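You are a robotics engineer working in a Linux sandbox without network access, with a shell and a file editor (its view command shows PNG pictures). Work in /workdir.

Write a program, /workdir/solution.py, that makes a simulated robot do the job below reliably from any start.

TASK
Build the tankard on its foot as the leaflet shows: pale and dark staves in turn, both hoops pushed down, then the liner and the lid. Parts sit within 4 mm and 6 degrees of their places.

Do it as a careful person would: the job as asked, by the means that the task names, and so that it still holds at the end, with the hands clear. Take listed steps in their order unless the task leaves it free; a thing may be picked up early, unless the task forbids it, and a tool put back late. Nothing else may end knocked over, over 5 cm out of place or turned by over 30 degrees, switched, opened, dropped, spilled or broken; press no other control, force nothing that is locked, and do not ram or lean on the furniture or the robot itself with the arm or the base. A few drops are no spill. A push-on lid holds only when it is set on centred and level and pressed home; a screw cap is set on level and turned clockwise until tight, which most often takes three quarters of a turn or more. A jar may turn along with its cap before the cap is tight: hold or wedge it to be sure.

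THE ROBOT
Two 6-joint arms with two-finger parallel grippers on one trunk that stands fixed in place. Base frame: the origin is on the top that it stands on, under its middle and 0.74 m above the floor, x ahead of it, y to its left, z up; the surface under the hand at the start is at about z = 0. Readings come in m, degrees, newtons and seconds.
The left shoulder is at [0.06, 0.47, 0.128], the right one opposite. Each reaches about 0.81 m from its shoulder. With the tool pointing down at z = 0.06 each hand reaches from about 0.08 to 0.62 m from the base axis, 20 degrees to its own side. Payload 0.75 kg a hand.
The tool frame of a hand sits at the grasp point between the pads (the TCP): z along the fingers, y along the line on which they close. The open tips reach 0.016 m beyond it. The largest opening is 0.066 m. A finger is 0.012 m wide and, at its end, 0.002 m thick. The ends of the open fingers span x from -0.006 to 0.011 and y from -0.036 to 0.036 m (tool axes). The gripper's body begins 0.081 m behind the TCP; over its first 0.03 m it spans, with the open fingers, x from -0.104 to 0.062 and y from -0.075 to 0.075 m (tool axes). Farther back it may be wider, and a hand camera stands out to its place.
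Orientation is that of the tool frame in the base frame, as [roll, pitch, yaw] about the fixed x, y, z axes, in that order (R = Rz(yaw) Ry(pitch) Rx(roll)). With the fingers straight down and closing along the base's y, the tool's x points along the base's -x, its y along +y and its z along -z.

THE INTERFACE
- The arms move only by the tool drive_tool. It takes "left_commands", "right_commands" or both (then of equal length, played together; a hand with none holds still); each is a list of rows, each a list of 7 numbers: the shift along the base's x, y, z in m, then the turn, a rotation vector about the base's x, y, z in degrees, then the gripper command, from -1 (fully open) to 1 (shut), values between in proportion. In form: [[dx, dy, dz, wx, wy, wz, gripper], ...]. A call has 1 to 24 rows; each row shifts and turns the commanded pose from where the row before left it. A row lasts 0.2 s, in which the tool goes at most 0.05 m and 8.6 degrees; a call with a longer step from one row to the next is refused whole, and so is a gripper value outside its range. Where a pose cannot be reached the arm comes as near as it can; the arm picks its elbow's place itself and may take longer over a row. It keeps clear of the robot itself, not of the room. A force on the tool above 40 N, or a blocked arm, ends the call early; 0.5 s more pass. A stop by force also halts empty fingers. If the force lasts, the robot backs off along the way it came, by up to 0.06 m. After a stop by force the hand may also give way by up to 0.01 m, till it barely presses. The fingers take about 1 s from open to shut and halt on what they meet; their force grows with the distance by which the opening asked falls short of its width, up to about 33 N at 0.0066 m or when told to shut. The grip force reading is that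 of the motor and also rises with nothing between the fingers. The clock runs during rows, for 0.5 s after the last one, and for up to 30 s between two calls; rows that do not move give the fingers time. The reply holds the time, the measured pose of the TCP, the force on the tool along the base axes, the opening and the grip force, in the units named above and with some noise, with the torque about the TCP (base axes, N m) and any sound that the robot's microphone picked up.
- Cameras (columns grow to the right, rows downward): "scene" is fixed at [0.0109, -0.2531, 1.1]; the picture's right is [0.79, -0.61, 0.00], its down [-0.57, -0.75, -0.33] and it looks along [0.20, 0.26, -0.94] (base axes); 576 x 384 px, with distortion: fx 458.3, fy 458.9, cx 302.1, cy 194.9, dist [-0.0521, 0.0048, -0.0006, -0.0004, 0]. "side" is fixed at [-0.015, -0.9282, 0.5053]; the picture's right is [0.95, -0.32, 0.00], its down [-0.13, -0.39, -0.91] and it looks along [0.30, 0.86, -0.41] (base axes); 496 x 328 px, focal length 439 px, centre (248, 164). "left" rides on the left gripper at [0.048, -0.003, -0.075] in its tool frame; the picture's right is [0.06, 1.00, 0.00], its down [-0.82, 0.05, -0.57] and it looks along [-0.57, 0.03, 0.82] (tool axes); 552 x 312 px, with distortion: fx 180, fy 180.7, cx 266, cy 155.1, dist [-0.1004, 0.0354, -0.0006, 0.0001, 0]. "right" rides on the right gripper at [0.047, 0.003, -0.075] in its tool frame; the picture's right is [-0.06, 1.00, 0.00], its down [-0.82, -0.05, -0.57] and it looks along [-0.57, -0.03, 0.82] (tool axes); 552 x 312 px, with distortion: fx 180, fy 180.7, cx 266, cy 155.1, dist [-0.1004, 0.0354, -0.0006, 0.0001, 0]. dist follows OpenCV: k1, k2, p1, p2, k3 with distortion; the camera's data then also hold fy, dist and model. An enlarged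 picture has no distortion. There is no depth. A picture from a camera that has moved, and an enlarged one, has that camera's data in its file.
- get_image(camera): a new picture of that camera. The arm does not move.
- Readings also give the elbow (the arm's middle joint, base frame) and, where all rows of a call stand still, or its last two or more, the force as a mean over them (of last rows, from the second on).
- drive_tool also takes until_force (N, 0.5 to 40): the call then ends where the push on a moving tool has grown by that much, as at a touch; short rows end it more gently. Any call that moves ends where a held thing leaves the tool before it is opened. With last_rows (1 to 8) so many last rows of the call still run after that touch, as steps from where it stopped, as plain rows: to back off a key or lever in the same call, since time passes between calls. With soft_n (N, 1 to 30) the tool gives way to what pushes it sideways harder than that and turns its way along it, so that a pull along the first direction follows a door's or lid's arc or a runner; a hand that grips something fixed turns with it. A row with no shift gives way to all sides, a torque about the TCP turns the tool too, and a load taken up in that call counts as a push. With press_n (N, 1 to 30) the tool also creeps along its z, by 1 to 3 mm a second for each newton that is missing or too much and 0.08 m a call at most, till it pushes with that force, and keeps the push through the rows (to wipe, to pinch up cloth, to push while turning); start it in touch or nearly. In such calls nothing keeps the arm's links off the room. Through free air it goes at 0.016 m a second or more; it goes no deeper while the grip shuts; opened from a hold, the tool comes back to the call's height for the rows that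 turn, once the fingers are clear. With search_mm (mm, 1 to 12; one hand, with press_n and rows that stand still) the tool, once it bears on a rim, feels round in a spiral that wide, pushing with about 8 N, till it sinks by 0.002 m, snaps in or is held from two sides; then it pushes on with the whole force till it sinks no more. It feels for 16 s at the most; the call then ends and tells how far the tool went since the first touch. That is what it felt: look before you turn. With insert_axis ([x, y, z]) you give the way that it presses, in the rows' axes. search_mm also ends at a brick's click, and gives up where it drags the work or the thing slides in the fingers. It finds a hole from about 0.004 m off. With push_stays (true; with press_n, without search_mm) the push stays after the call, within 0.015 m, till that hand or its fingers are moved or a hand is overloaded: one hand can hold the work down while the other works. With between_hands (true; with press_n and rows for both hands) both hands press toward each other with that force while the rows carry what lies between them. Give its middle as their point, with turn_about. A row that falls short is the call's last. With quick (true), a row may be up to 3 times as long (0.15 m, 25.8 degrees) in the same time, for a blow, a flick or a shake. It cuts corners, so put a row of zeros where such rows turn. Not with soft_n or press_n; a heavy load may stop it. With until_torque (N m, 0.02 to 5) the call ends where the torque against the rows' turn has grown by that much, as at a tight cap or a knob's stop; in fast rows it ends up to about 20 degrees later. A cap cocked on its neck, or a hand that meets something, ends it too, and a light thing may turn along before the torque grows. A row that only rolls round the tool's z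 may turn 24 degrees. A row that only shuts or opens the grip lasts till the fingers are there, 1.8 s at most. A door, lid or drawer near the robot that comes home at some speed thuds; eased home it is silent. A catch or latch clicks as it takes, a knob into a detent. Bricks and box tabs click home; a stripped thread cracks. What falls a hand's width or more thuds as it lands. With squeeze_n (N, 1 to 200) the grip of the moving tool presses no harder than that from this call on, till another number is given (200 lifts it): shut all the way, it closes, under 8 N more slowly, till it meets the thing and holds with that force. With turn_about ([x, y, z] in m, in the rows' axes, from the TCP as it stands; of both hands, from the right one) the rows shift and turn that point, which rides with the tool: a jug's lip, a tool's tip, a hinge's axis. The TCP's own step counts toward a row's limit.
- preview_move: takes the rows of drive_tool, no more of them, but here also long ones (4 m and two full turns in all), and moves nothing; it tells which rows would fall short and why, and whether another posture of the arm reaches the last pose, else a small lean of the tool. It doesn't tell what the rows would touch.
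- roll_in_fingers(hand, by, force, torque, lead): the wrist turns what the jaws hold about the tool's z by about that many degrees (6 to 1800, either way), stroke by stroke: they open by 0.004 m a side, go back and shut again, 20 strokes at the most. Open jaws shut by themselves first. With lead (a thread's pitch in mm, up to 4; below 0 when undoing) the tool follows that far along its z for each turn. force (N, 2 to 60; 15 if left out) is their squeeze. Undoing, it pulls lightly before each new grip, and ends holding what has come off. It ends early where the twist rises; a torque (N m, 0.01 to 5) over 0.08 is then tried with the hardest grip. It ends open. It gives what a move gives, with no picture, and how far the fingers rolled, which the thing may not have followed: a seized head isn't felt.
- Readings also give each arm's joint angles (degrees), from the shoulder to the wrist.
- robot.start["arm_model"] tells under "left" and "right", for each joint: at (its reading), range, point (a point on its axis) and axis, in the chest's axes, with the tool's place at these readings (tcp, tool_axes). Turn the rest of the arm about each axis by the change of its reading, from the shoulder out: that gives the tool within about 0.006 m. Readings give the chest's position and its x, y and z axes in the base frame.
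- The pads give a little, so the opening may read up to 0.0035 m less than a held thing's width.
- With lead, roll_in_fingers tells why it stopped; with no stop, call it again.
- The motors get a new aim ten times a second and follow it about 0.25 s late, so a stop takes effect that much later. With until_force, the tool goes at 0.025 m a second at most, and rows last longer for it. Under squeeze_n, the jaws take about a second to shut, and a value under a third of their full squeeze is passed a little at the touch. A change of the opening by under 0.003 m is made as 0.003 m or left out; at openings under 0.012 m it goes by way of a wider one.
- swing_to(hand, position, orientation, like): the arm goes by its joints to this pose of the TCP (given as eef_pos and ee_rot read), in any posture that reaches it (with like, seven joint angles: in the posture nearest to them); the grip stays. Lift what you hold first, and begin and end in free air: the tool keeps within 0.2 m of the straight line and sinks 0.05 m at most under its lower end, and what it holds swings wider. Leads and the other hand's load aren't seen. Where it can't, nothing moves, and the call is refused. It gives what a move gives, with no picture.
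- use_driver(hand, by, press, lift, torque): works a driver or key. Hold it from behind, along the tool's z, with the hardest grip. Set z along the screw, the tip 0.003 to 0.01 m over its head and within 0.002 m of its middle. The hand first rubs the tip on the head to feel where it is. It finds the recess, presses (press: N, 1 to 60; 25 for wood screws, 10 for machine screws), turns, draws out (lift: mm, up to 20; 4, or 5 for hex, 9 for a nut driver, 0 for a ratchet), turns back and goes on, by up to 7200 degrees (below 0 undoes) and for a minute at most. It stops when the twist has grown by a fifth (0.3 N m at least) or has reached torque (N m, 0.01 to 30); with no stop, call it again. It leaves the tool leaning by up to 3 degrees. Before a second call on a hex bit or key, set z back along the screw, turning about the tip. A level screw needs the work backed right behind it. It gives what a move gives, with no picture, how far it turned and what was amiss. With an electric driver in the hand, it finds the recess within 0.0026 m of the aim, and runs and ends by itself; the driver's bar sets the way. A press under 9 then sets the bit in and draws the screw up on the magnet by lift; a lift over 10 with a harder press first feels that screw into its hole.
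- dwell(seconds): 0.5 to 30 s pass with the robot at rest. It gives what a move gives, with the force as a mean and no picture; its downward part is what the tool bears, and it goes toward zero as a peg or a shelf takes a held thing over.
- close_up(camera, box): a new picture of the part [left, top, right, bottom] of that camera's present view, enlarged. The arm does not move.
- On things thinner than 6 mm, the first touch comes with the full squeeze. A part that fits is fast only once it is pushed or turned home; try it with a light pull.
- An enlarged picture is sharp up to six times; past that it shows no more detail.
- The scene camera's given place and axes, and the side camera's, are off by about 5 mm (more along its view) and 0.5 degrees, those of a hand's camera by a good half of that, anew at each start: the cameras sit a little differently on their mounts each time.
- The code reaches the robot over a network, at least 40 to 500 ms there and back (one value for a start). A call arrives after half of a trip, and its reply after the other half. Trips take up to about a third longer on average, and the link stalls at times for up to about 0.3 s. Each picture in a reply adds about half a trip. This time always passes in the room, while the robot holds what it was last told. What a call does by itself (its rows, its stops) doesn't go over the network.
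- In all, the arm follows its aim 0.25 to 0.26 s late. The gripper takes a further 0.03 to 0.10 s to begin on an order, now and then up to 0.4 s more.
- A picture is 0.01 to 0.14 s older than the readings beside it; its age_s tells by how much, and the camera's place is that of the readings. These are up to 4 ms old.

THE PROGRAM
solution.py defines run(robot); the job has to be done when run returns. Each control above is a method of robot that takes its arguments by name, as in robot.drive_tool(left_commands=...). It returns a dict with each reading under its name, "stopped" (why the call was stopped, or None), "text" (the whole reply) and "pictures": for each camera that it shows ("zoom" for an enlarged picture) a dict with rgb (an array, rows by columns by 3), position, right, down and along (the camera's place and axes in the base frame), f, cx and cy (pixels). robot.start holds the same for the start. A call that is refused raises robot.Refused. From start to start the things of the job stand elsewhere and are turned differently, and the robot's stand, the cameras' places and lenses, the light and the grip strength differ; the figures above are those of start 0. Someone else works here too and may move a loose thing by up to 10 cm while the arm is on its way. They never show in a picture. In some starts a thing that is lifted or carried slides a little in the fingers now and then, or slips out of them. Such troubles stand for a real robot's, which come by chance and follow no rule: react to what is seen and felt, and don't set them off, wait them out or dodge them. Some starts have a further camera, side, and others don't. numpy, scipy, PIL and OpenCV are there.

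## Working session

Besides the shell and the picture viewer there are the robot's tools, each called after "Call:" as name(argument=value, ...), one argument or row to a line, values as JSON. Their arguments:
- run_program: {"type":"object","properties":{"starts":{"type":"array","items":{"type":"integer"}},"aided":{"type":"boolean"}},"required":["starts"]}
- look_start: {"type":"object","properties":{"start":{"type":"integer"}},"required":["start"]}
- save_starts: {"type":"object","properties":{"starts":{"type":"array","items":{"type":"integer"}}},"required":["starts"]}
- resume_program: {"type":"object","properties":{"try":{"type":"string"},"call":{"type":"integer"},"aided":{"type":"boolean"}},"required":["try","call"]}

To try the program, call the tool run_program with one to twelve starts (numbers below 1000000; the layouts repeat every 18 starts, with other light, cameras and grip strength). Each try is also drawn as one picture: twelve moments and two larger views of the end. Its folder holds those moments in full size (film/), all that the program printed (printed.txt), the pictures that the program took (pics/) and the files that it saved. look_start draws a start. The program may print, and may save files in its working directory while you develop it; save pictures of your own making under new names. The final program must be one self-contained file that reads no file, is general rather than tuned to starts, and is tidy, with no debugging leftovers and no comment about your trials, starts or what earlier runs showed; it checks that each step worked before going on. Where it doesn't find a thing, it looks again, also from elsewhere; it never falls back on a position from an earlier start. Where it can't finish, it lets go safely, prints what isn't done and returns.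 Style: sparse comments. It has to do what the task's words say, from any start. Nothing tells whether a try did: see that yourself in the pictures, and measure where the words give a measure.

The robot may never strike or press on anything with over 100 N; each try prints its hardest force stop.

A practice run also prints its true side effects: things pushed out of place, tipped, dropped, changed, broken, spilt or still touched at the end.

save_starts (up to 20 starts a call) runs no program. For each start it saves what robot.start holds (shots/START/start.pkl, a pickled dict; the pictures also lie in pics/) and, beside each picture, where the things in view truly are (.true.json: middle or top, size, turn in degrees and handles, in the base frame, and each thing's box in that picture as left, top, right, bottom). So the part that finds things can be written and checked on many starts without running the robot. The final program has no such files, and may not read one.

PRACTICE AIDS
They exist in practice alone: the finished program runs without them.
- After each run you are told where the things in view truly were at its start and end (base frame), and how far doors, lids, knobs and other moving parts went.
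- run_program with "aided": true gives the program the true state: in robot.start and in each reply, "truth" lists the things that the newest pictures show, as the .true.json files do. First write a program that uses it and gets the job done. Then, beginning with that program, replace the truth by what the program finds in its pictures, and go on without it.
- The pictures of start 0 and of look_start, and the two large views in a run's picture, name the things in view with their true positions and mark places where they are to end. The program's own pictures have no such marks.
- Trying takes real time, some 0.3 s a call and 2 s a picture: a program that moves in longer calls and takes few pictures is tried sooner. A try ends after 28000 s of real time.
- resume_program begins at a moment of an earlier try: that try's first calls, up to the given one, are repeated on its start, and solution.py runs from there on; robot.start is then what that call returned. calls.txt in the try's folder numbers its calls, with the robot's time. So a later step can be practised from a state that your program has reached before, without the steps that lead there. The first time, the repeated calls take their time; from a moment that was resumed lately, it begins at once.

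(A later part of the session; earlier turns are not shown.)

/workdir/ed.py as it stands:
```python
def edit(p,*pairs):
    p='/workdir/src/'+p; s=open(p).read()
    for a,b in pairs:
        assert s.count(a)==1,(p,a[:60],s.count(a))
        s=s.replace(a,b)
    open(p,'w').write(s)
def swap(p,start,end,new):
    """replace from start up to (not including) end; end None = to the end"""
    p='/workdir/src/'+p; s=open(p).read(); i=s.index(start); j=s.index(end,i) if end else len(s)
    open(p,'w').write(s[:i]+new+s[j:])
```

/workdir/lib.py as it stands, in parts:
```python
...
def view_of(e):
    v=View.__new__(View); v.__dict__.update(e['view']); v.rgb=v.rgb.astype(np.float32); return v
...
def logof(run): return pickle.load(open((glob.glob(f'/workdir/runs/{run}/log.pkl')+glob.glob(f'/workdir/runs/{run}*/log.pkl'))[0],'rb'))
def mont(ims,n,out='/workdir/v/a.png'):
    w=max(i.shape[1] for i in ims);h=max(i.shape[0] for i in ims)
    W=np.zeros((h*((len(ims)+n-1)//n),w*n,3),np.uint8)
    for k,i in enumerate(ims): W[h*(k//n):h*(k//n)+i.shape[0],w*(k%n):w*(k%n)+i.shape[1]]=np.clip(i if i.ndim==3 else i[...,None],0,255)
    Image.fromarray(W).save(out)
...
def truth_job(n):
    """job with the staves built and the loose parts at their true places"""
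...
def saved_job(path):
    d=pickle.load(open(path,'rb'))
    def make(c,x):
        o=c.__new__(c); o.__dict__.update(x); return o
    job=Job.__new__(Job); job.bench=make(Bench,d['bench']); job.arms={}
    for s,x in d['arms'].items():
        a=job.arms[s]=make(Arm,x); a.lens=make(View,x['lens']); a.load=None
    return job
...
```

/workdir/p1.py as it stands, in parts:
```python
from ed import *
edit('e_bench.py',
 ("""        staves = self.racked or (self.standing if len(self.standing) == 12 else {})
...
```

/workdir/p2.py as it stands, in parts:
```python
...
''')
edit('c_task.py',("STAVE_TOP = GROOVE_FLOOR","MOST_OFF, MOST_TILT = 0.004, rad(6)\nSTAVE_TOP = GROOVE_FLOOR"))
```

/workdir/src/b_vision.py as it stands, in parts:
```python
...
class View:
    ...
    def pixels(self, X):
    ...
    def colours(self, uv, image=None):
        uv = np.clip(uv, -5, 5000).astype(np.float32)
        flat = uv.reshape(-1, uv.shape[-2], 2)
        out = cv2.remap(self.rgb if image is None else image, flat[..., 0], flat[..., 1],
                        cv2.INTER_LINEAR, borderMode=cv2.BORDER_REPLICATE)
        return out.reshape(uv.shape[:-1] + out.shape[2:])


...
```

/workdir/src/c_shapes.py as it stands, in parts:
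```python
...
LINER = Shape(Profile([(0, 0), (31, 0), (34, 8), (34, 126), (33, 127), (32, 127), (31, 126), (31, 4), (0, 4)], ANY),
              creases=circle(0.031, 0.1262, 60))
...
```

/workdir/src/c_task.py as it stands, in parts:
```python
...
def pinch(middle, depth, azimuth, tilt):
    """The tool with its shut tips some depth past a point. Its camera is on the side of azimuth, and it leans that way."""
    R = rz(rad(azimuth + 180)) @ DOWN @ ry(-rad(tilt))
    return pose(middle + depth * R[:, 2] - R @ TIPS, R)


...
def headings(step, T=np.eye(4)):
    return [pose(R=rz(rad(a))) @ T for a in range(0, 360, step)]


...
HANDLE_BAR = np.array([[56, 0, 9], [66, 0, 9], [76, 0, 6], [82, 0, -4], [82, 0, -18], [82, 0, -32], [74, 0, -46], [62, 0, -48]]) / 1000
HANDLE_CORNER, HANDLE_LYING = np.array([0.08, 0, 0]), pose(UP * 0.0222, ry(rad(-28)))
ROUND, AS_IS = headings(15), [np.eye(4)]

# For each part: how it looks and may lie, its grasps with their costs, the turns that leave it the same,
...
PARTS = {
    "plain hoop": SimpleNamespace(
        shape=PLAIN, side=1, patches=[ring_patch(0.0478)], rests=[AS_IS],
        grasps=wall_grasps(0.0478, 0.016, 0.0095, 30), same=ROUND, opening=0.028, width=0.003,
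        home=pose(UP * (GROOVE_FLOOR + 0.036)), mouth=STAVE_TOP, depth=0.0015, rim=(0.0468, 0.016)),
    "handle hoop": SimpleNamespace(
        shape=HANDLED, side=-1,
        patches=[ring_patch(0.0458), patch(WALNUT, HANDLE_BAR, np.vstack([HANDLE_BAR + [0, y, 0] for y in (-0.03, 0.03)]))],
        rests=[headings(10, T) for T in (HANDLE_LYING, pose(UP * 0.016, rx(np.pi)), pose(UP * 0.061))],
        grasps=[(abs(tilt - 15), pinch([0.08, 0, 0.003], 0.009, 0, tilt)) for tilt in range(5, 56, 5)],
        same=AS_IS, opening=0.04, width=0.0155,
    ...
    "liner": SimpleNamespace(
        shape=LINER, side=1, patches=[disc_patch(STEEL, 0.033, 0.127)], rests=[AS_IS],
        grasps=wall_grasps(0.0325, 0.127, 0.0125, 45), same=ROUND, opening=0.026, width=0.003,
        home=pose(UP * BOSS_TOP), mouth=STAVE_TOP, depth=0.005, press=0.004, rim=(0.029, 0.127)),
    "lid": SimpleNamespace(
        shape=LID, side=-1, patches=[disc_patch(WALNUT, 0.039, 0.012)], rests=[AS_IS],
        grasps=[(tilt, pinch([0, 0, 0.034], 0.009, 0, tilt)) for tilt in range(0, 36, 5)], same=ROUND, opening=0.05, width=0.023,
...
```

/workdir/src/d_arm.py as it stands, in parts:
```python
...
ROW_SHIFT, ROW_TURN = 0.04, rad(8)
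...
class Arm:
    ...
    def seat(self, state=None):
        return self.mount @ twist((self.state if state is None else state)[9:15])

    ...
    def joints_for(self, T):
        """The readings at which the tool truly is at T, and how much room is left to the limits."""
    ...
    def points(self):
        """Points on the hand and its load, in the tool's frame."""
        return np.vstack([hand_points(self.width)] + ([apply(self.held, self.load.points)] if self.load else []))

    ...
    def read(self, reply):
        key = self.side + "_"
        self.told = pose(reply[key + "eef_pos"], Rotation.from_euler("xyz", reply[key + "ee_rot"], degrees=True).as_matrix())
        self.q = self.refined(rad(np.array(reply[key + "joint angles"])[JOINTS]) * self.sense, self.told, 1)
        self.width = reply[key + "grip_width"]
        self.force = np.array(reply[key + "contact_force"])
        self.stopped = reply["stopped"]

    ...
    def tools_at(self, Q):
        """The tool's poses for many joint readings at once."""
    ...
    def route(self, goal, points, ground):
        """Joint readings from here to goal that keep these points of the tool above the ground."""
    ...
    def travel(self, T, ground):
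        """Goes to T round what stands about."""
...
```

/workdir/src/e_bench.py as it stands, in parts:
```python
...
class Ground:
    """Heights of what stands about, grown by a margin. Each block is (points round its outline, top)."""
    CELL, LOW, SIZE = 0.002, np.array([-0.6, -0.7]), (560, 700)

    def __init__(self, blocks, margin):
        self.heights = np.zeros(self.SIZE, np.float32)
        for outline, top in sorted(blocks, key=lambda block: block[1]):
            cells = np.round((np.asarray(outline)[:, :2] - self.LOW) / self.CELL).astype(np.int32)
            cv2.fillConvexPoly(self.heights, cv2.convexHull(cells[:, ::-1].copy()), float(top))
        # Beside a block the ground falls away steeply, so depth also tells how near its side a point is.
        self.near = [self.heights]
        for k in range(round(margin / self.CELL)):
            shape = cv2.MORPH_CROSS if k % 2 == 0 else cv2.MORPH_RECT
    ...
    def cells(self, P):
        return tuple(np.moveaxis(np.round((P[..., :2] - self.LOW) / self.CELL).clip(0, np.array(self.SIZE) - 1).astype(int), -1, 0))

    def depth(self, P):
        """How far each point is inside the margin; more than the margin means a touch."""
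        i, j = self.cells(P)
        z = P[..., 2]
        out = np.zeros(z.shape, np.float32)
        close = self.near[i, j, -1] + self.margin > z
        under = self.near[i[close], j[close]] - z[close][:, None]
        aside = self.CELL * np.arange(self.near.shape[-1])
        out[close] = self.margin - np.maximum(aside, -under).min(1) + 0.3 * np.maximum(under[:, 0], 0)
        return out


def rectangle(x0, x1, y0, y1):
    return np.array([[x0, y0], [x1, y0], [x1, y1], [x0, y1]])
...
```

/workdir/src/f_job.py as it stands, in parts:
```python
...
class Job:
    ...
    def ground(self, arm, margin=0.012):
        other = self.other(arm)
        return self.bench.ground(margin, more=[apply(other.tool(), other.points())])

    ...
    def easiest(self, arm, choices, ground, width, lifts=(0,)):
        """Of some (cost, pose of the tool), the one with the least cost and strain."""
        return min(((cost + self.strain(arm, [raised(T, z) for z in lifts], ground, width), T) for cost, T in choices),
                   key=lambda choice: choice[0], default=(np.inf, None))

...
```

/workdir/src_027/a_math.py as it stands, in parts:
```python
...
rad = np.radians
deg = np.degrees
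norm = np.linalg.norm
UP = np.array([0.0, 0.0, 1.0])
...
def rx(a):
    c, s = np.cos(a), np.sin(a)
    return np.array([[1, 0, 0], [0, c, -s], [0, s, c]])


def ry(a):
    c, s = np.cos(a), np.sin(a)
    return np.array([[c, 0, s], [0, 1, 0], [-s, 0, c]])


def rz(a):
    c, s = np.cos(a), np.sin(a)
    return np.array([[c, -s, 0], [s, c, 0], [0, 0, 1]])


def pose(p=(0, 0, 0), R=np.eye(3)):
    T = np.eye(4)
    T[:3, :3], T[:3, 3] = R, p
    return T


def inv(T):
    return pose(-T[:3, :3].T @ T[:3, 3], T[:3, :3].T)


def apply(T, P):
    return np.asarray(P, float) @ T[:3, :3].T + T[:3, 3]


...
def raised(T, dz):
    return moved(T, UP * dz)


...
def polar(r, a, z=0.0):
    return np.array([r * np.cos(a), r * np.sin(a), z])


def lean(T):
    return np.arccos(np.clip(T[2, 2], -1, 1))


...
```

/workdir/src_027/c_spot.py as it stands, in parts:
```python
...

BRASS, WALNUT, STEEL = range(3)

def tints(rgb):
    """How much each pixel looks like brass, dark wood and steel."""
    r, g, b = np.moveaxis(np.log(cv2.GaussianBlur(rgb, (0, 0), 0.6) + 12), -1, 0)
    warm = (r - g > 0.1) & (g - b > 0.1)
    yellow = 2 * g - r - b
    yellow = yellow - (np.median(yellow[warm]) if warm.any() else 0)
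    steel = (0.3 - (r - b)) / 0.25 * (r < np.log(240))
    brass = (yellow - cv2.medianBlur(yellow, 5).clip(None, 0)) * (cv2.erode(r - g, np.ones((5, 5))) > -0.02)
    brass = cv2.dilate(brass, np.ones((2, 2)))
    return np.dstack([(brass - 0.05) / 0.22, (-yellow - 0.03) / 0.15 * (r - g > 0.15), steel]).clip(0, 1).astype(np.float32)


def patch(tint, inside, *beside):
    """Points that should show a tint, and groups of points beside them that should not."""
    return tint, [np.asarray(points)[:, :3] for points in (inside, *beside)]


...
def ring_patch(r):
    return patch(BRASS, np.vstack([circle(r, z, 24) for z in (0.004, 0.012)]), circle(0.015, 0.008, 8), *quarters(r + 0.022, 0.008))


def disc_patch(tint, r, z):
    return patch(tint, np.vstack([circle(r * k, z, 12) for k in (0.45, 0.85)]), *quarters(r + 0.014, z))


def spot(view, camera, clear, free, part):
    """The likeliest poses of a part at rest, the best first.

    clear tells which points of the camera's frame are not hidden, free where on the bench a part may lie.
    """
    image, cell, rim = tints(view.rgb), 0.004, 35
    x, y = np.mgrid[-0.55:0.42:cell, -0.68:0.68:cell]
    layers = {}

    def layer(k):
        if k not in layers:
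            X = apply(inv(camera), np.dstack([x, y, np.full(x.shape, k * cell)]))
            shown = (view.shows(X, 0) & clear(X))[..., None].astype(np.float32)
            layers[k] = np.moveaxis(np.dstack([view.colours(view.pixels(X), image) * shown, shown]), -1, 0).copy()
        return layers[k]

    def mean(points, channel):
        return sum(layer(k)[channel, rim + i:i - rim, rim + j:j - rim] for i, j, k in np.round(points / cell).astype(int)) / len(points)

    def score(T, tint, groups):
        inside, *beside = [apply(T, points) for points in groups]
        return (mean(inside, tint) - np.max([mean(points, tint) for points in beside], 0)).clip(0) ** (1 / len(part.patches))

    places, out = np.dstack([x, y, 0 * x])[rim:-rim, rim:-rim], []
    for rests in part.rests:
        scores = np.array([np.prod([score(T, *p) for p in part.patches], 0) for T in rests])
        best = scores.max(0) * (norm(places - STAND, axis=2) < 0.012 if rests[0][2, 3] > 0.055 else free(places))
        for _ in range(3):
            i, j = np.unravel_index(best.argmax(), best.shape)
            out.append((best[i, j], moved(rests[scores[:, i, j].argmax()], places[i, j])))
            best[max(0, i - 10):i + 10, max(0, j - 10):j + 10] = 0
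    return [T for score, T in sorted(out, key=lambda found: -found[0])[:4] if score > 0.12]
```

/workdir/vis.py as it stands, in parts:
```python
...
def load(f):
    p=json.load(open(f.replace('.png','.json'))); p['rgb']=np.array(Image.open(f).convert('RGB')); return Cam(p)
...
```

View /workdir/v/a.png

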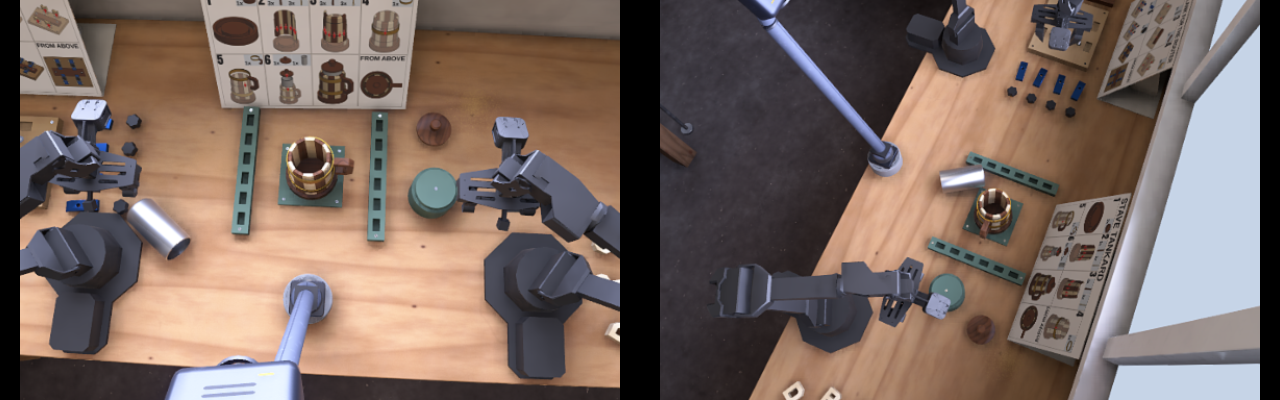

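```bash
cd /workdir && grep -n -B3 -A3 "left the tool" runs/027_start46/log.txt runs/020_start10/log.txt | grep -v TEXT | cut -c1-200; for r in 028_start67 024_start32; do grep -B6 "row 9 (left hand): the held" runs/$r/log.txt | grep -v TEXT | cut -c1-160; done
```

```text
runs/027_start46/log.txt-381-[538] settle [ 1.8  -0.87 -0.  ] 1.33 [-0.21  0.01 -0.03  0.49 -0.54 -0.27] [1 1 1 1 1 1]
runs/027_start46/log.txt-382-[539] settle [-0.63 -0.55  0.  ] -1.42 [-0.3   0.13 -0.01  1.    0.24 -0.74] [0 1 1 0 1 0]
runs/027_start46/log.txt-383-[540] width 4.00 [-0.28  0.33 -1.61]
runs/027_start46/log.txt:384:[541] STOP drive_tool stopped in row 6 (left hand): the held thing left the tool; the commanded pose is now the measured one
runs/027_start46/log.txt-386-[541] RETRY liner it slipped out of the fingers
runs/027_start46/log.txt-387-[544] fix left (385, 0.8) [-0.14  0.03 -0.12  0.02 -0.05  0.  ]
runs/027_start46/log.txt-388-[547] fix right (361, 0.72) [ 0.    0.08 -0.05  0.   -0.02 -0.01]
--
runs/020_start10/log.txt-253-[397] see right 108 0.50 [ 2.09 -1.92 -0.54 -0.81  0.32  1.39]
runs/020_start10/log.txt-254-[399] settle [ 0.57 -0.7   0.  ] -0.53 [ 0.05  0.27 -0.08 -0.37 -0.    0.18] [1 1 1 1 1 1]
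runs/020_start10/log.txt-255-[400] width 15.70 [ 1.15 -0.4  -1.03]
runs/020_start10/log.txt:256:[401] STOP drive_tool stopped in row 6 (right hand): the held thing left the tool; the commanded pose is now the measured one
runs/020_start10/log.txt-258-[401] LOST it slipped out of the fingers
runs/020_start10/log.txt-259-[405] see right 164 0.61 [0.72 0.65 3.79 0.89 7.73 2.55]
runs/020_start10/log.txt-260-[405] SPOT handle hoop [ -38. -260.   61.] [ -38.72 -260.65   64.79] 0.61
[539] MOUTH [ 0.19 -1.14  0.  ]
[539] PLAN liner 15.30 left 15.00 71.10 [29.44 14.01]
[543] see left 195 0.93 [ 2.56 -1.76 -1.39 -0.16 -0.12  6.77]
[545] settle [-0.08  0.41  0.  ] -0.81 [ 0.2   0.37 -0.27 -0.23  0.4   0.21] [1 1 1 1 1 1]
[546] width 3.20 [ 0.03  0.49 -2.19]
[548] see left 152 0.87 [ 5.7  -1.8  -2.51 -0.33 -2.08 -0.28]
[549] STOP drive_tool stopped in row 9 (left hand): the held thing left the tool; the commanded pose is now the measured one
[523] PLAN liner 40.24 left 40.00 -131.62 [-26.27 -18.5 ]
[527] see left 156 0.96 [ 0.45  2.21 -3.2   0.51 -0.25  0.01]
[529] settle [-1.59 -1.29 -0.  ] 3.82 [-0.11 -0.86  0.5  -0.28 -0.37 -0.61] [1 1 1 1 1 1]
[530] settle [-0.74 -0.07 -0.  ] 1.93 [-0.03 -0.39  0.16  0.09 -0.04  0.37] [1 1 1 1 1 1]
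[531] width 3.60 [-0.08  0.55  1.87]
[533] see left 119 0.92 [-3.62  6.9   0.8   1.24  1.88 -1.35]
[534] STOP drive_tool stopped in row 9 (left hand): the held thing left the tool; the commanded pose is now the measured one
```

```bash
cd /workdir && export OMP_NUM_THREADS=1 && cat > t35.py <<'E'
from lib import *
for run,c,pk,xy in (('028_start67',548,'handle.pkl',(.02944,.01401)),('024_start32',533,'handle.pkl',(-.02627,-.0185))):
    import os
    p=f'runs/{run}/{pk}'; p=p if os.path.exists(p) else f'runs/{run}/job.pkl'
    job=saved_job(p); B=job.bench; a=job.arms[1]; t=np.load(f'runs/{run}/trace.npy')
    job.arms[-1].q=t[(t[:,1]==-1)&(t[:,0]<=c+1)][-1,8:14]
    e=[e for e in logof(run) if e['n']==c][0]
    a.q=t[(t[:,1]==1)&(t[:,0]<=c)][-1,8:14]; a.load=LINER; a.held=a.seat()@e['T']; a.width=.003
    B.loose={}; B.fitted=getattr(B,'fitted',{})
    T=min((raised(pose(UP*.133)@S,.035)@inv(a.held) for S in headings(3)),key=lambda T:norm(T[:2,3]-xy))
    g=a.joints_for(T)[0]; Q=a.route(g,a.points(),job.ground(a,.024)); M=a.tools_at(Q)
    steps = np.maximum(np.abs(np.diff(Q, axis=0)).max(1) / rad(7), norm(np.diff(M[:, :3, 3], axis=0), axis=1) / ROW_SHIFT)
    time = np.r_[0, np.cumsum(steps + 1e-6)] / 0.7
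    print(run)
    for k in range(0,31,3): print(round(time[k],1),((M[k]@a.held)[:3,3]*1e3).round(0),round(deg(lean(M[k]@a.held))))
    r=t[(t[:,1]==1)&(t[:,0]>c)][0]; print('next',r[0])
E
python3 t35.py
```

```text
028_start67
0.0 [ 67. 304.  33.] 2
1.3 [ 74. 279.  54.] 2
2.6 [ 78. 254.  74.] 2
3.8 [ 80. 229.  94.] 2
5.7 [ 79. 187. 119.] 2
7.9 [ 69. 136. 143.] 2
10.1 [ 51.  88. 166.] 3
11.9 [ 31.  51. 179.] 3
13.1 [ 22.  33. 177.] 2
14.3 [ 12.  16. 173.] 1
15.6 [ -0.   0. 169.] 0
next 550.0
024_start32
0.0 [ 13. 247.  32.] 2
0.9 [ 25. 234.  47.] 3
1.9 [ 36. 222.  63.] 4
2.8 [ 46. 211.  79.] 5
4.8 [ 54. 177. 104.] 5
7.2 [ 57. 131. 131.] 5
9.7 [ 52.  88. 156.] 5
11.7 [ 42.  55. 171.] 4
12.9 [ 30.  35. 171.] 3
14.2 [ 16.  17. 170.] 1
15.4 [ -0.   0. 168.] 0
next 535.0
```

```bash
cd /workdir && export OMP_NUM_THREADS=1 && python3 - <<'E'
import glob,re,collections
import numpy as np
D=collections.defaultdict(list)
for f in sorted(glob.glob('runs/02[3-8]_*/log.txt')):
    L=open(f).read().split('\n')
    for i,l in enumerate(L):
        m=re.match(r'\[(\d+)\] SPOT (.*?) \[(.*?)\] \[(.*?)\] ([\d.]+)',l)
        if m:
            cnt=int(L[i-1].split()[3]) if ' see ' in L[i-1] else -1
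            D[m[2]].append((float(m[5]),cnt,f[5:-8],int(m[1]),np.array(m[4].split(),float).round(0)))
for k,v in D.items():
    s=np.array([x[0] for x in v]); print(k,len(s),np.histogram(s,np.arange(0,1.01,.05))[0])
    for x in sorted(v,key=lambda x:x[0]):
        if .45<x[0]<.66: print('   ',*x)
E
```

```text
handle hoop 191 [ 6 18 32 30 18  7  8  6 13 14  5  1  1  0  4  2  7 10  8  1]
    0.46 145 024_start34 341 [-199.  329.   24.]
    0.46 124 027_start43 359 [-42. 287.  21.]
    0.46 136 028_start60 429 [  7. 250.  18.]
    0.46 124 028_start69 518 [-155. -288.   21.]
    0.47 135 023_start19 367 [-145.   33.   22.]
    0.47 135 023_start22 364 [-111.  307.   20.]
    0.47 138 028_start53 359 [-69. 274.  15.]
    0.48 140 023_start34 337 [-202.  327.   17.]
    0.48 145 028_start65 381 [-46. 258.  23.]
    0.49 126 027_start49 330 [-109.  293.   19.]
    0.49 129 028_start56 368 [-116.  306.   17.]
    0.5 108 024_start24 417 [  -3. -441.   19.]
    0.51 151 024_start20 368 [-114.  307.   26.]
    0.52 127 024_start20 367 [-112.  308.   23.]
    0.52 134 028_start67 309 [-113.  289.   15.]
    0.53 159 028_start65 390 [-47. 252.  12.]
    0.56 145 028_start65 393 [-45. 255.  25.]
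    0.62 158 027_start51 474 [-156. -286.   21.]
liner 644 [  4  73 201 137  59  85  33  12   3   0   1   1   3   3   2   4  10   8
   4   1]
    0.51 109 023_start21 377 [ 92. 256.   2.]
    0.57 133 024_start24 356 [-224.  212.    2.]
    0.63 149 023_start23 371 [-281.  184.    3.]
    0.64 147 027_start38 391 [ 16. 283.   2.]
    0.64 149 027_start41 641 [-273.  181.    1.]
    0.65 155 023_start34 339 [184. 319.   2.]
lid 207 [ 39 100  24   5   2   3   4   0   0   0   0   1   1   5   6   4   3   7
   3   0]
    0.6 6 028_start65 398 [ 26. -77.   0.]
    0.62 72 028_start67 433 [ 119. -265.   -1.]
plain hoop 55 [ 0  3  8  2  1  1  0  0  0  0  0  1  2  9 14  8  3  3  0  0]
    0.59 120 027_start44 409 [  4. 332.  -0.]
    0.62 126 027_start43 361 [-42. 282.  -1.]
    0.64 129 028_start65 383 [-46. 253.  -2.]
```

```bash
cd /workdir && export OMP_NUM_THREADS=1 && cat > t36.py <<'E'
from lib import *
rng=np.random.default_rng(1)
LY=pose(UP*.034,ry(rad(90)))@pose(-UP*.0635)
print(deg(truth_job(0).arms[1].limits).T)
res=[]
for n in (0,1,13):
    job=truth_job(n); B=job.bench; B.loose={}; B.fitted={'plain hoop':PARTS['plain hoop'].home,'handle hoop':PARTS['handle hoop'].home}
    g=B.ground(.008); k=0
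    while k<50:
        p=np.r_[rng.uniform(-.25,.2),rng.uniform(0,.36),0]; h=rng.uniform(-np.pi,np.pi); T=pose(p,rz(h))@LY
        if g.depth(apply(T,LINER.points)+UP*.008).max()>.008: continue
        k+=1
        wall=[(abs(t-40),T@S@pinch(polar(.0325,0,.127),.011/np.cos(rad(t)),az,t)) for t in (35,40,45) for az in (90,-90) for S in ROUND]
        wall=[w for w in wall if w[1][2,2]<-.4]
        top=[(abs(t)+abs(d)*300,pinch(p+polar(d,h,.045),0,deg(h)+a,t)) for a in (0,180) for t in (-15,0,15,30,45) for d in (0,)]
        top45=[(0,pinch(p+polar(0,h,.045),0,deg(h)+180*(t<0)*0+a,t)) for a,t in ((0,45),(180,-45),(0,35),(180,-35))]
        r=[min(job.easiest(a,c,g,w,(.06,0))[0] for a in job.arms.values())<np.inf for c,w in ((wall,.026),(top,.066),(top45,.066))]
        res.append([n,*p[:2],deg(h),*r])
res=np.array(res); print(res[:,4:].mean(0))
for a in range(-180,180,45): m=(res[:,3]>=a)&(res[:,3]<a+45); print(a,m.sum(),res[m,4:].mean(0))
print(res[res[:,5]==0])
E
python3 t36.py
```

```text
[[-175. -104.    2. -175. -105. -175.]
 [ 175.   70.  178.  175.  126.  175.]]
[0.53 0.92 0.73]
-180 20 [0.7  0.95 0.75]
-135 22 [0.45 1.   0.68]
-90 22 [0.68 0.95 0.77]
-45 17 [0.24 0.88 0.76]
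0 15 [0.6  0.87 0.8 ]
45 19 [0.37 0.95 0.74]
90 18 [0.61 0.83 0.61]
135 17 [0.53 0.88 0.76]
[[   0.     -0.16    0.03  127.88    1.      0.      0.  ]
 [   0.      0.06    0.06  -37.35    0.      0.      0.  ]
 [   0.     -0.22    0.09   94.73    1.      0.      0.  ]
 [   0.      0.06    0.05  -44.55    0.      0.      0.  ]
 [   0.     -0.2     0.07  -77.83    1.      0.      0.  ]
 [   0.      0.01    0.06  162.73    1.      0.      0.  ]
 [   0.      0.17    0.22 -137.98    0.      0.      0.  ]
 [   1.      0.18    0.23   30.59    0.      0.      0.  ]
 [   1.     -0.02    0.05    9.      0.      0.      0.  ]
 [  13.     -0.09    0.03   53.9     1.      0.      0.  ]
 [  13.     -0.25    0.12  155.22    1.      0.      1.  ]
 [  13.      0.05    0.02  121.48    1.      0.      0.  ]]
```

```bash
cd /workdir && export OMP_NUM_THREADS=1 && python3 - <<'E'
from lib import *
ims=[]
for r,c in (('028_start67',549),('024_start32',534)):
    es=[e for e in logof(r) if e['tag']=='scan' and e['n']>c]; print([e['n'] for e in es])
    for e in (es[0],es[2],es[4],es[6]):
        v=view_of(e); ims+=[v.rgb]
mont(ims,4)
E
```

```text
[561, 566, 571, 576, 581, 586, 591, 596, 601, 605, 612, 616, 621, 626, 631, 636, 640, 645, 649, 654, 661, 666, 671, 676, 681, 686, 691, 696, 701, 705]
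[537, 544, 552, 558, 566, 573, 581, 588, 594, 600, 608, 614, 619, 624, 629, 634, 639, 644, 649, 654, 661, 666, 671, 676, 681, 686, 691, 696, 701, 706, 712, 717, 722, 727, 732, 737, 742, 747, 752, 757, 763, 768, 773, 778, 783, 788, 793, 798, 803, 808, 815, 820, 825, 830, 835, 840, 845, 850, 855, 860, 865, 870, 875, 880, 885, 890, 895, 900, 905, 910, 916, 920, 925, 930, 935, 940, 945, 950, 955, 960, 967, 972, 977, 982, 987, 992, 997, 1002, 1007, 1012, 1017, 1022, 1027, 1032, 1037, 1042, 1047, 1052, 1057, 1062, 1068, 1072, 1077, 1082, 1087, 1092, 1097, 1102, 1107, 1112, 1119, 1124, 1129, 1134, 1139, 1144, 1149, 1154, 1159, 1164, 1169, 1174, 1179, 1184, 1189, 1194, 1199, 1204, 1209, 1214, 1220, 1225, 1230, 1235, 1240, 1245, 1250, 1255, 1260, 1265, 1272, 1277, 1282, 1287, 1292, 1297, 1302, 1307, 1312, 1317]
```

View /workdir/v/a.png

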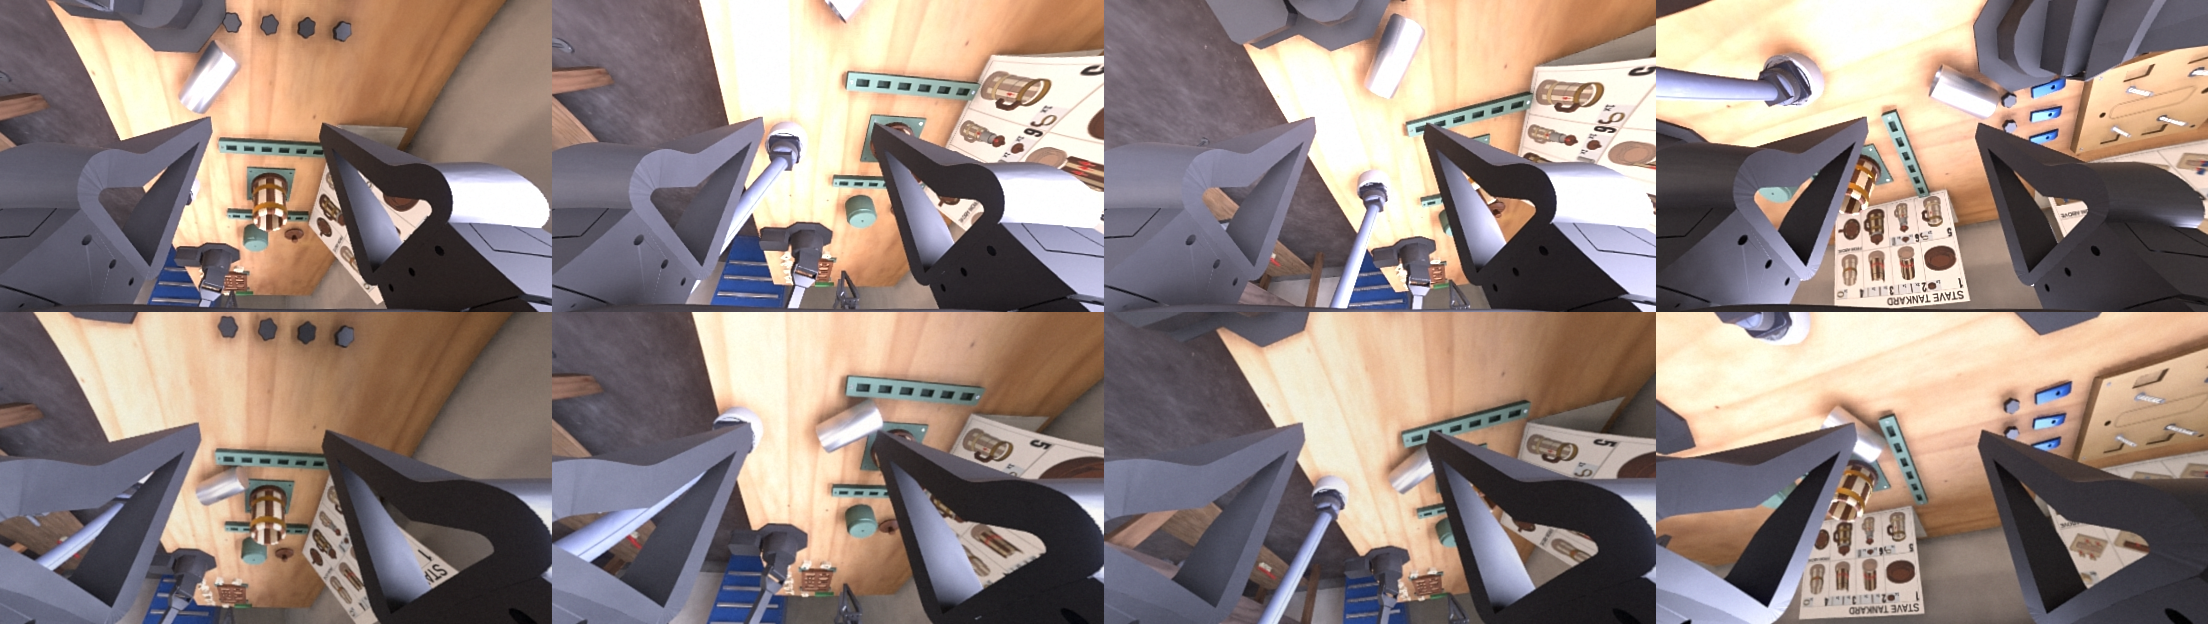

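```bash
cd /workdir && export OMP_NUM_THREADS=1 && grep -c "has been moved" runs/02*/log.txt | grep -v ":0"; cp -r src src_028
python3 - <<'E'
from ed import *
edit('e_bench.py',
('''    """Heights of what stands about, grown by a margin. Each block is (points round its outline, top)."""
    CELL, LOW, SIZE = 0.002, np.array([-0.6, -0.7]), (560, 700)
''','''    """Heights of what stands about, grown by a margin. Each block is (points round its outline, top)."""
    CELL, LOW, SIZE = 0.002, np.array([-0.6, -0.7]), (560, 700)
    SILL_X, SILL_Z = 0.29, 0.3
'''),
('''        return out


def rectangle''','''        return np.maximum(out, self.margin + np.minimum(P[..., 0] - self.SILL_X, z - self.SILL_Z))


def rectangle'''))
edit('c_spot.py',
('''    def score(T, tint, groups):
        inside, *beside = [apply(T, points) for points in groups]
        return (mean(inside, tint) - np.max([mean(points, tint) for points in beside], 0)).clip(0) ** (1 / len(part.patches))
''','''    def score(T, tint, groups):
        inside, *beside = [apply(T, points) for points in groups]
        return (mean(inside, tint) - np.max([mean(points, tint) for points in beside], 0)).clip(0)
'''),
('''    for rests in part.rests:
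        scores = np.array([np.prod([score(T, *p) for p in part.patches], 0) for T in rests])
''','''    for rests, patches in looks:
        scores = np.array([np.prod([score(T, *p) for p in patches], 0) for T in rests]) ** (1 / len(patches))
'''),
('def spot(view, camera, clear, free, part):','def spot(view, camera, clear, free, looks):'),
('''    clear tells which''','''    Each of its looks is (poses in which it may rest, patches). clear tells which'''),
('''that are not hidden''','''that are not hidden''') if False else ('''camera's frame are not hidden, free''','''camera's frame
    are not hidden, free'''),
('''def spot(view''','''def flank_patch(tint, r, length):
    """A cylinder that lies with its -x side up."""
    along, across = np.linspace(0.012, length - 0.012, 6), np.linspace(-0.6 * r, 0.6 * r, 4)
    return patch(tint, [polar(r, rad(a), z) for a in (135, 165, 195, 225) for z in along],
                 *[[(0, y, z) for z in along] for y in (-r - 0.016, r + 0.016)],
                 *[[(-r / 2, y, z) for y in across] for z in (-0.02, length + 0.02)])


def spot(view'''))
edit('c_task.py',
('''ROUND, AS_IS = headings(15), [np.eye(4)]
''','''HANDLE_PATCHES = [ring_patch(0.0458), patch(WALNUT, HANDLE_BAR, np.vstack([HANDLE_BAR + [0, y, 0] for y in (-0.03, 0.03)]))]
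LINER_LYING, END_OVER_END = pose([-0.0635, 0, 0.034], ry(np.pi / 2)), pose(UP * 0.127, rx(np.pi))
ROUND, AS_IS = headings(15), [np.eye(4)]
'''),
('''patches=[ring_patch(0.0478)], rests=[AS_IS],''','''looks=[(AS_IS, [ring_patch(0.0478)])],'''),
('''        patches=[ring_patch(0.0458), patch(WALNUT, HANDLE_BAR, np.vstack([HANDLE_BAR + [0, y, 0] for y in (-0.03, 0.03)]))],
        rests=[headings(10, T) for T in (HANDLE_LYING, pose(UP * 0.016, rx(np.pi)), pose(UP * 0.061))],
''','''        looks=[(headings(10, T), HANDLE_PATCHES) for T in (HANDLE_LYING, pose(UP * 0.016, rx(np.pi)), pose(UP * 0.061))],
'''),
('''shape=LINER, side=1, patches=[disc_patch(STEEL, 0.033, 0.127)], rests=[AS_IS],''','''shape=LINER, side=1,
        looks=[(AS_IS, [disc_patch(STEEL, 0.033, 0.127)]), (headings(10, LINER_LYING)[:18], [flank_patch(STEEL, 0.034, 0.127)])],'''),
('''patches=[disc_patch(WALNUT, 0.039, 0.012)], rests=[AS_IS],''','''looks=[(AS_IS, [disc_patch(WALNUT, 0.039, 0.012)])],'''))
E
cat > t37.py <<'E'
from lib import *
ims=[]
for r,c,pk in (('028_start67',549,'handle.pkl'),('024_start32',534,'job.pkl')):
    job=saved_job(f'runs/{r}/{pk}'); a=job.arms[1]; a.width=.066; B=job.bench; B.loose={}; B.fitted=getattr(B,'fitted',{}); g=B.ground(.02)
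    es=[e for e in logof(r) if e['tag']=='scan' and e['n']>c][:10]
    for e in es:
        v=view_of(e); cam=e['cam']
        free=lambda P:((g.near[..., -1][g.cells(P)] < 0.021) & (norm(P, axis=-1) > 0.075)& (norm((P - cam[:3, 3])[..., :2], axis=-1) < 0.4))
        t=time.time(); Ts=spot(v,cam,a.clear,free,PARTS['liner'].looks)
        print(r[-2:],e['n'],round(time.time()-t,1),[(*(apply(T,LINER.middle)[:2]*1e3).round().astype(int).tolist(),round(deg(np.arctan2(T[1,2],T[0,2]))) if T[2,2]<.5 else 'up') for T in Ts])
E
python3 t37.py
```

```text
runs/023_start32/log.txt:1
runs/027_start44/log.txt:1
runs/027_start46/log.txt:1
runs/028_start67/log.txt:1
67 561 0.1 [(-78, 16, 'up'), (-122, 200, 120), (22, 168, 30), (-26, 164, 30)]
67 566 0.1 [(-78, -8, 'up'), (-86, 164, 150), (-90, -52, 80), (-410, 252, 20)]
67 571 0.1 [(-30, 80, 0), (-142, -32, 'up'), (-82, 156, 150), (74, 148, 150)]
67 576 0.1 [(-206, 76, 'up'), (-6, 164, 150), (66, 168, 20), (-66, 164, 150)]
67 581 0.1 [(-78, 164, 150), (-354, 444, 140), (-14, 160, 30), (-70, 212, 'up')]
67 586 0.1 [(-82, -8, 'up'), (-70, 160, 150), (-90, -48, 90), (-74, -112, 160)]
67 591 0.1 [(-98, 160, 150), (-314, -80, 'up'), (-42, 68, 0), (-294, -128, 40)]
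67 596 0.1 [(-114, -24, 'up'), (-78, 160, 150), (-66, 116, 'up'), (-130, 360, 'up')]
67 601 0.1 [(-2, 156, 150), (122, 140, 140), (-22, 76, 0), (22, 112, 'up')]
67 605 0.1 [(-322, 376, 'up'), (-38, 176, 150), (-102, 312, 'up'), (-66, 220, 110)]
32 537 0.1 [(-82, 16, 'up'), (-74, 152, 'up'), (-210, 244, 0), (-54, 172, 20)]
32 544 0.1 [(-78, -4, 'up'), (-406, 248, 30), (-66, 156, 30), (-90, -52, 80)]
32 552 0.1 [(-142, -36, 'up'), (-86, 144, 30), (-70, 104, 'up'), (66, 152, 30)]
32 558 0.1 [(-138, 68, 30), (-118, 124, 'up'), (26, 164, 30), (-26, 160, 150)]
32 566 0.1 [(-58, 160, 150), (18, 160, 30), (-170, 116, 'up'), (-322, 124, 'up')]
32 573 0.1 [(-78, -8, 'up'), (-194, 16, 'up'), (-130, 68, 30), (-102, 136, 50)]
32 581 0.1 [(-78, 148, 30), (-70, 112, 'up'), (-130, 180, 130), (-134, 108, 70)]
32 588 0.1 [(-114, -20, 'up'), (-134, 64, 30), (-66, 148, 30), (54, 144, 20)]
32 594 0.1 [(10, 160, 150), (98, 156, 150), (22, 116, 'up'), (-34, 164, 150)]
32 600 0.1 [(-326, 304, 'up'), (-2, 168, 150), (-42, 216, 110), (-158, 284, 10)]
```

```bash
cd /workdir && export OMP_NUM_THREADS=1 && python3 - <<'E'
from ed import *
edit('c_spot.py',('''    steel = (0.3 - (r - b)) / 0.25 * (r < np.log(240))
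''','''    steel = (0.3 - (r - b)) / 0.25 * (r < np.log(240)) * (r - g > -0.08)
'''))
E
python3 - <<'E'
from lib import *
ims=[]
for r,c in (('028_start67',549),('024_start32',534)):
    es=[e for e in logof(r) if e['tag']=='scan' and e['n']>c]
    for e in (es[0],es[2],es[4]):
        v=view_of(e); ims+=[tints(v.rgb)[...,2]*255]
mont(ims,3)
E
python3 t37.py
```

```text
67 561 0.1 [(-410, 368, 20), (-154, 236, 40), (-82, 16, 'up'), (-142, 308, 40)]
67 566 0.1 [(-410, 252, 20), (-154, 124, 40), (-142, 144, 'up'), (-338, 256, 'up')]
67 571 0.1 [(50, 164, 0), (-26, 76, 0), (-10, 164, 0), (-82, 112, 'up')]
67 576 0.1 [(-206, 76, 'up'), (14, 192, 'up'), (10, 152, 0), (50, 164, 20)]
67 581 0.1 [(-354, 444, 140), (-250, 92, 'up'), (-66, 164, 140), (-142, 356, 120)]
67 586 0.1 [(-46, -76, 'up'), (-174, -12, 'up'), (-62, -108, 150), (-410, 128, 10)]
67 591 0.1 [(-314, -80, 'up'), (54, 168, 0), (-294, -128, 40), (2, 168, 0)]
67 596 0.1 [(-130, 360, 'up'), (-134, 348, 60), (74, 168, 0), (18, 168, 0)]
67 601 0.1 [(126, 148, 120), (94, 164, 'up'), (130, 92, 70), (74, 172, 0)]
67 605 0.1 [(-322, 376, 'up'), (-102, 312, 'up'), (-102, 288, 40), (-158, 284, 0)]
32 537 0.1 [(-210, 244, 0), (-102, 84, 80), (-78, 164, 'up'), (-158, 268, 'up')]
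32 544 0.1 [(-106, 80, 30), (-406, 248, 30), (-222, 132, 0), (-166, 164, 'up')]
32 552 0.1 [(-90, 80, 130), (-142, 100, 30), (130, 112, 'up'), (-166, 44, 20)]
32 558 0.1 [(-130, 72, 30), (-118, 124, 'up'), (14, 180, 'up'), (22, 156, 70)]
32 566 0.1 [(-170, 116, 'up'), (-322, 124, 'up'), (-14, 140, 150), (118, 156, 'up')]
32 573 0.1 [(-130, 68, 30), (-194, 16, 'up'), (-242, -72, 30), (-126, 108, 'up')]
32 581 0.1 [(-150, 80, 60), (-182, 96, 'up'), (-90, 344, 'up'), (110, 124, 'up')]
32 588 0.1 [(-134, 64, 30), (-82, 88, 160), (-66, 96, 'up'), (-134, 104, 30)]
32 594 0.1 [(122, 124, 130), (86, 144, 'up'), (182, 440, 80), (126, 80, 90)]
32 600 0.1 [(-326, 304, 'up'), (-158, 284, 10), (-314, 352, 'up'), (-114, 324, 'up')]
```

View /workdir/v/a.png

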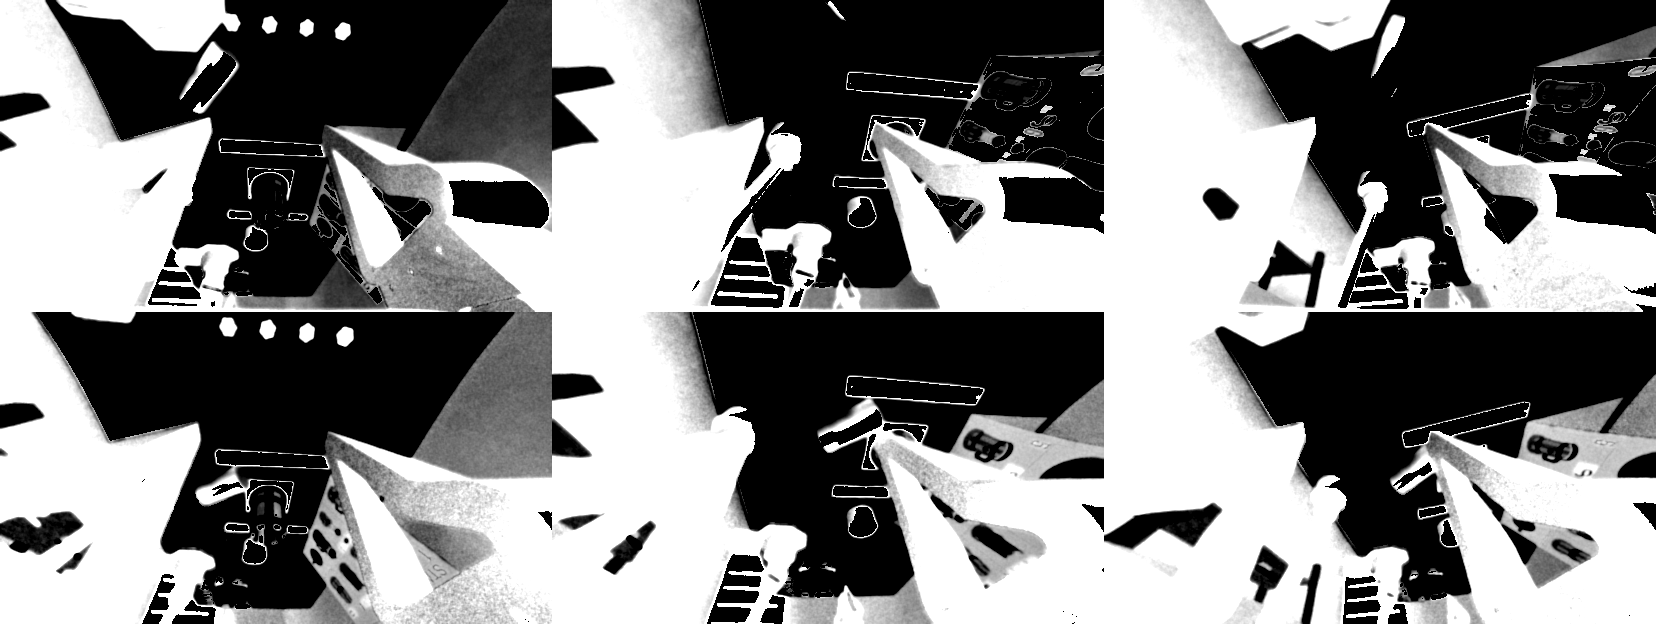

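```bash
cd /workdir && export OMP_NUM_THREADS=1 && python3 - <<'E'
from ed import *
edit('c_spot.py',('BRASS, WALNUT, STEEL = range(3)','BRASS, WALNUT, STEEL, GLOSS = range(4)'),
('''brass, dark wood and steel."""''','''brass, dark wood, steel in the shade and steel in the light."""'''),
('''    steel = (0.3 - (r - b)) / 0.25 * (r < np.log(240)) * (r - g > -0.08)
''','''    steel = (0.3 - (r - b)) / 0.25 * (r < np.log(240)) * (r - g > -0.08)
    gloss = (0.14 - (g - b)) / 0.1 * (r > np.log(130)) * (r - g > -0.08)
'''),
('''    return np.dstack([(brass - 0.05) / 0.22, (-yellow - 0.03) / 0.15 * (r - g > 0.15), steel]).clip(0, 1).astype(np.float32)
''','''    walnut = (-yellow - 0.03) / 0.15 * (r - g > 0.15)
    return np.dstack([(brass - 0.05) / 0.22, walnut, steel, gloss]).clip(0, 1).astype(np.float32)
'''),
('''np.moveaxis(np.dstack([view.colours(view.pixels(X), image) * shown, shown]), -1, 0).copy()''','''np.moveaxis(view.colours(view.pixels(X), image) * shown, -1, 0).copy()'''))
edit('c_task.py',('flank_patch(STEEL','flank_patch(GLOSS'))
E
python3 - <<'E'
from lib import *
ims=[]
for r,c in (('028_start67',549),('024_start32',534)):
    es=[e for e in logof(r) if e['tag']=='scan' and e['n']>c]
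    for e in (es[0],es[2],es[4]):
        v=view_of(e); ims+=[tints(v.rgb)[...,3]*255]
mont(ims,3)
E
sed -i 's/(norm(P, axis=-1) > 0.075)&/(norm(P, axis=-1) > 0.075)\&(P[...,0]>-.34)\&/; s/PARTS\[.liner.\].looks)/PARTS["liner"].looks[1:])/' t37.py; python3 t37.py
```

```text
67 561 0.1 [(-138, 312, 50), (-158, 256, 100), (-126, 352, 90)]
67 566 0.1 [(-142, 304, 50), (-170, 256, 70), (-190, 296, 170)]
67 571 0.1 [(-266, -84, 50), (126, 124, 10), (-202, 128, 90)]
67 576 0.1 [(-226, 132, 170), (-202, 80, 50), (-182, 160, 90)]
67 581 0.1 [(-146, 308, 50), (-334, 444, 10), (-130, 348, 90)]
67 586 0.1 [(-186, 140, 90), (-158, -32, 60), (-274, 136, 40)]
67 591 0.1 [(-138, 312, 40), (-310, 168, 100), (-298, 232, 120)]
67 596 0.1 [(-138, 312, 50), (-194, 144, 60), (-186, 88, 130)]
67 601 0.1 [(34, -92, 30), (-26, -104, 80), (138, 228, 130)]
67 605 0.1 [(-150, 312, 40), (-326, 412, 0), (-286, 288, 80)]
32 537 0.1 [(-102, 84, 80), (-106, 124, 100), (-66, 128, 80)]
32 544 0.1 [(-114, 80, 40), (-98, 120, 90), (2, -80, 50)]
32 552 0.1 [(-122, 72, 30), (-110, 120, 100), (-306, 192, 80)]
32 558 0.1 [(-134, 72, 30), (-86, 104, 70), (-254, 108, 80)]
32 566 0.1 [(-166, 60, 80), (122, 120, 120), (-154, 16, 110)]
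32 573 0.1 [(-130, 68, 30), (-298, 108, 50), (-106, 116, 90)]
32 581 0.1 [(-102, 108, 0), (-146, 92, 40), (-90, 152, 90)]
32 588 0.1 [(-134, 64, 30), (-94, 92, 70), (130, 76, 30)]
32 594 0.1 [(-26, -104, 90), (18, -84, 60), (66, -44, 100)]
32 600 0.1 [(-286, 312, 90), (-242, 260, 170), (-290, 268, 170)]
```

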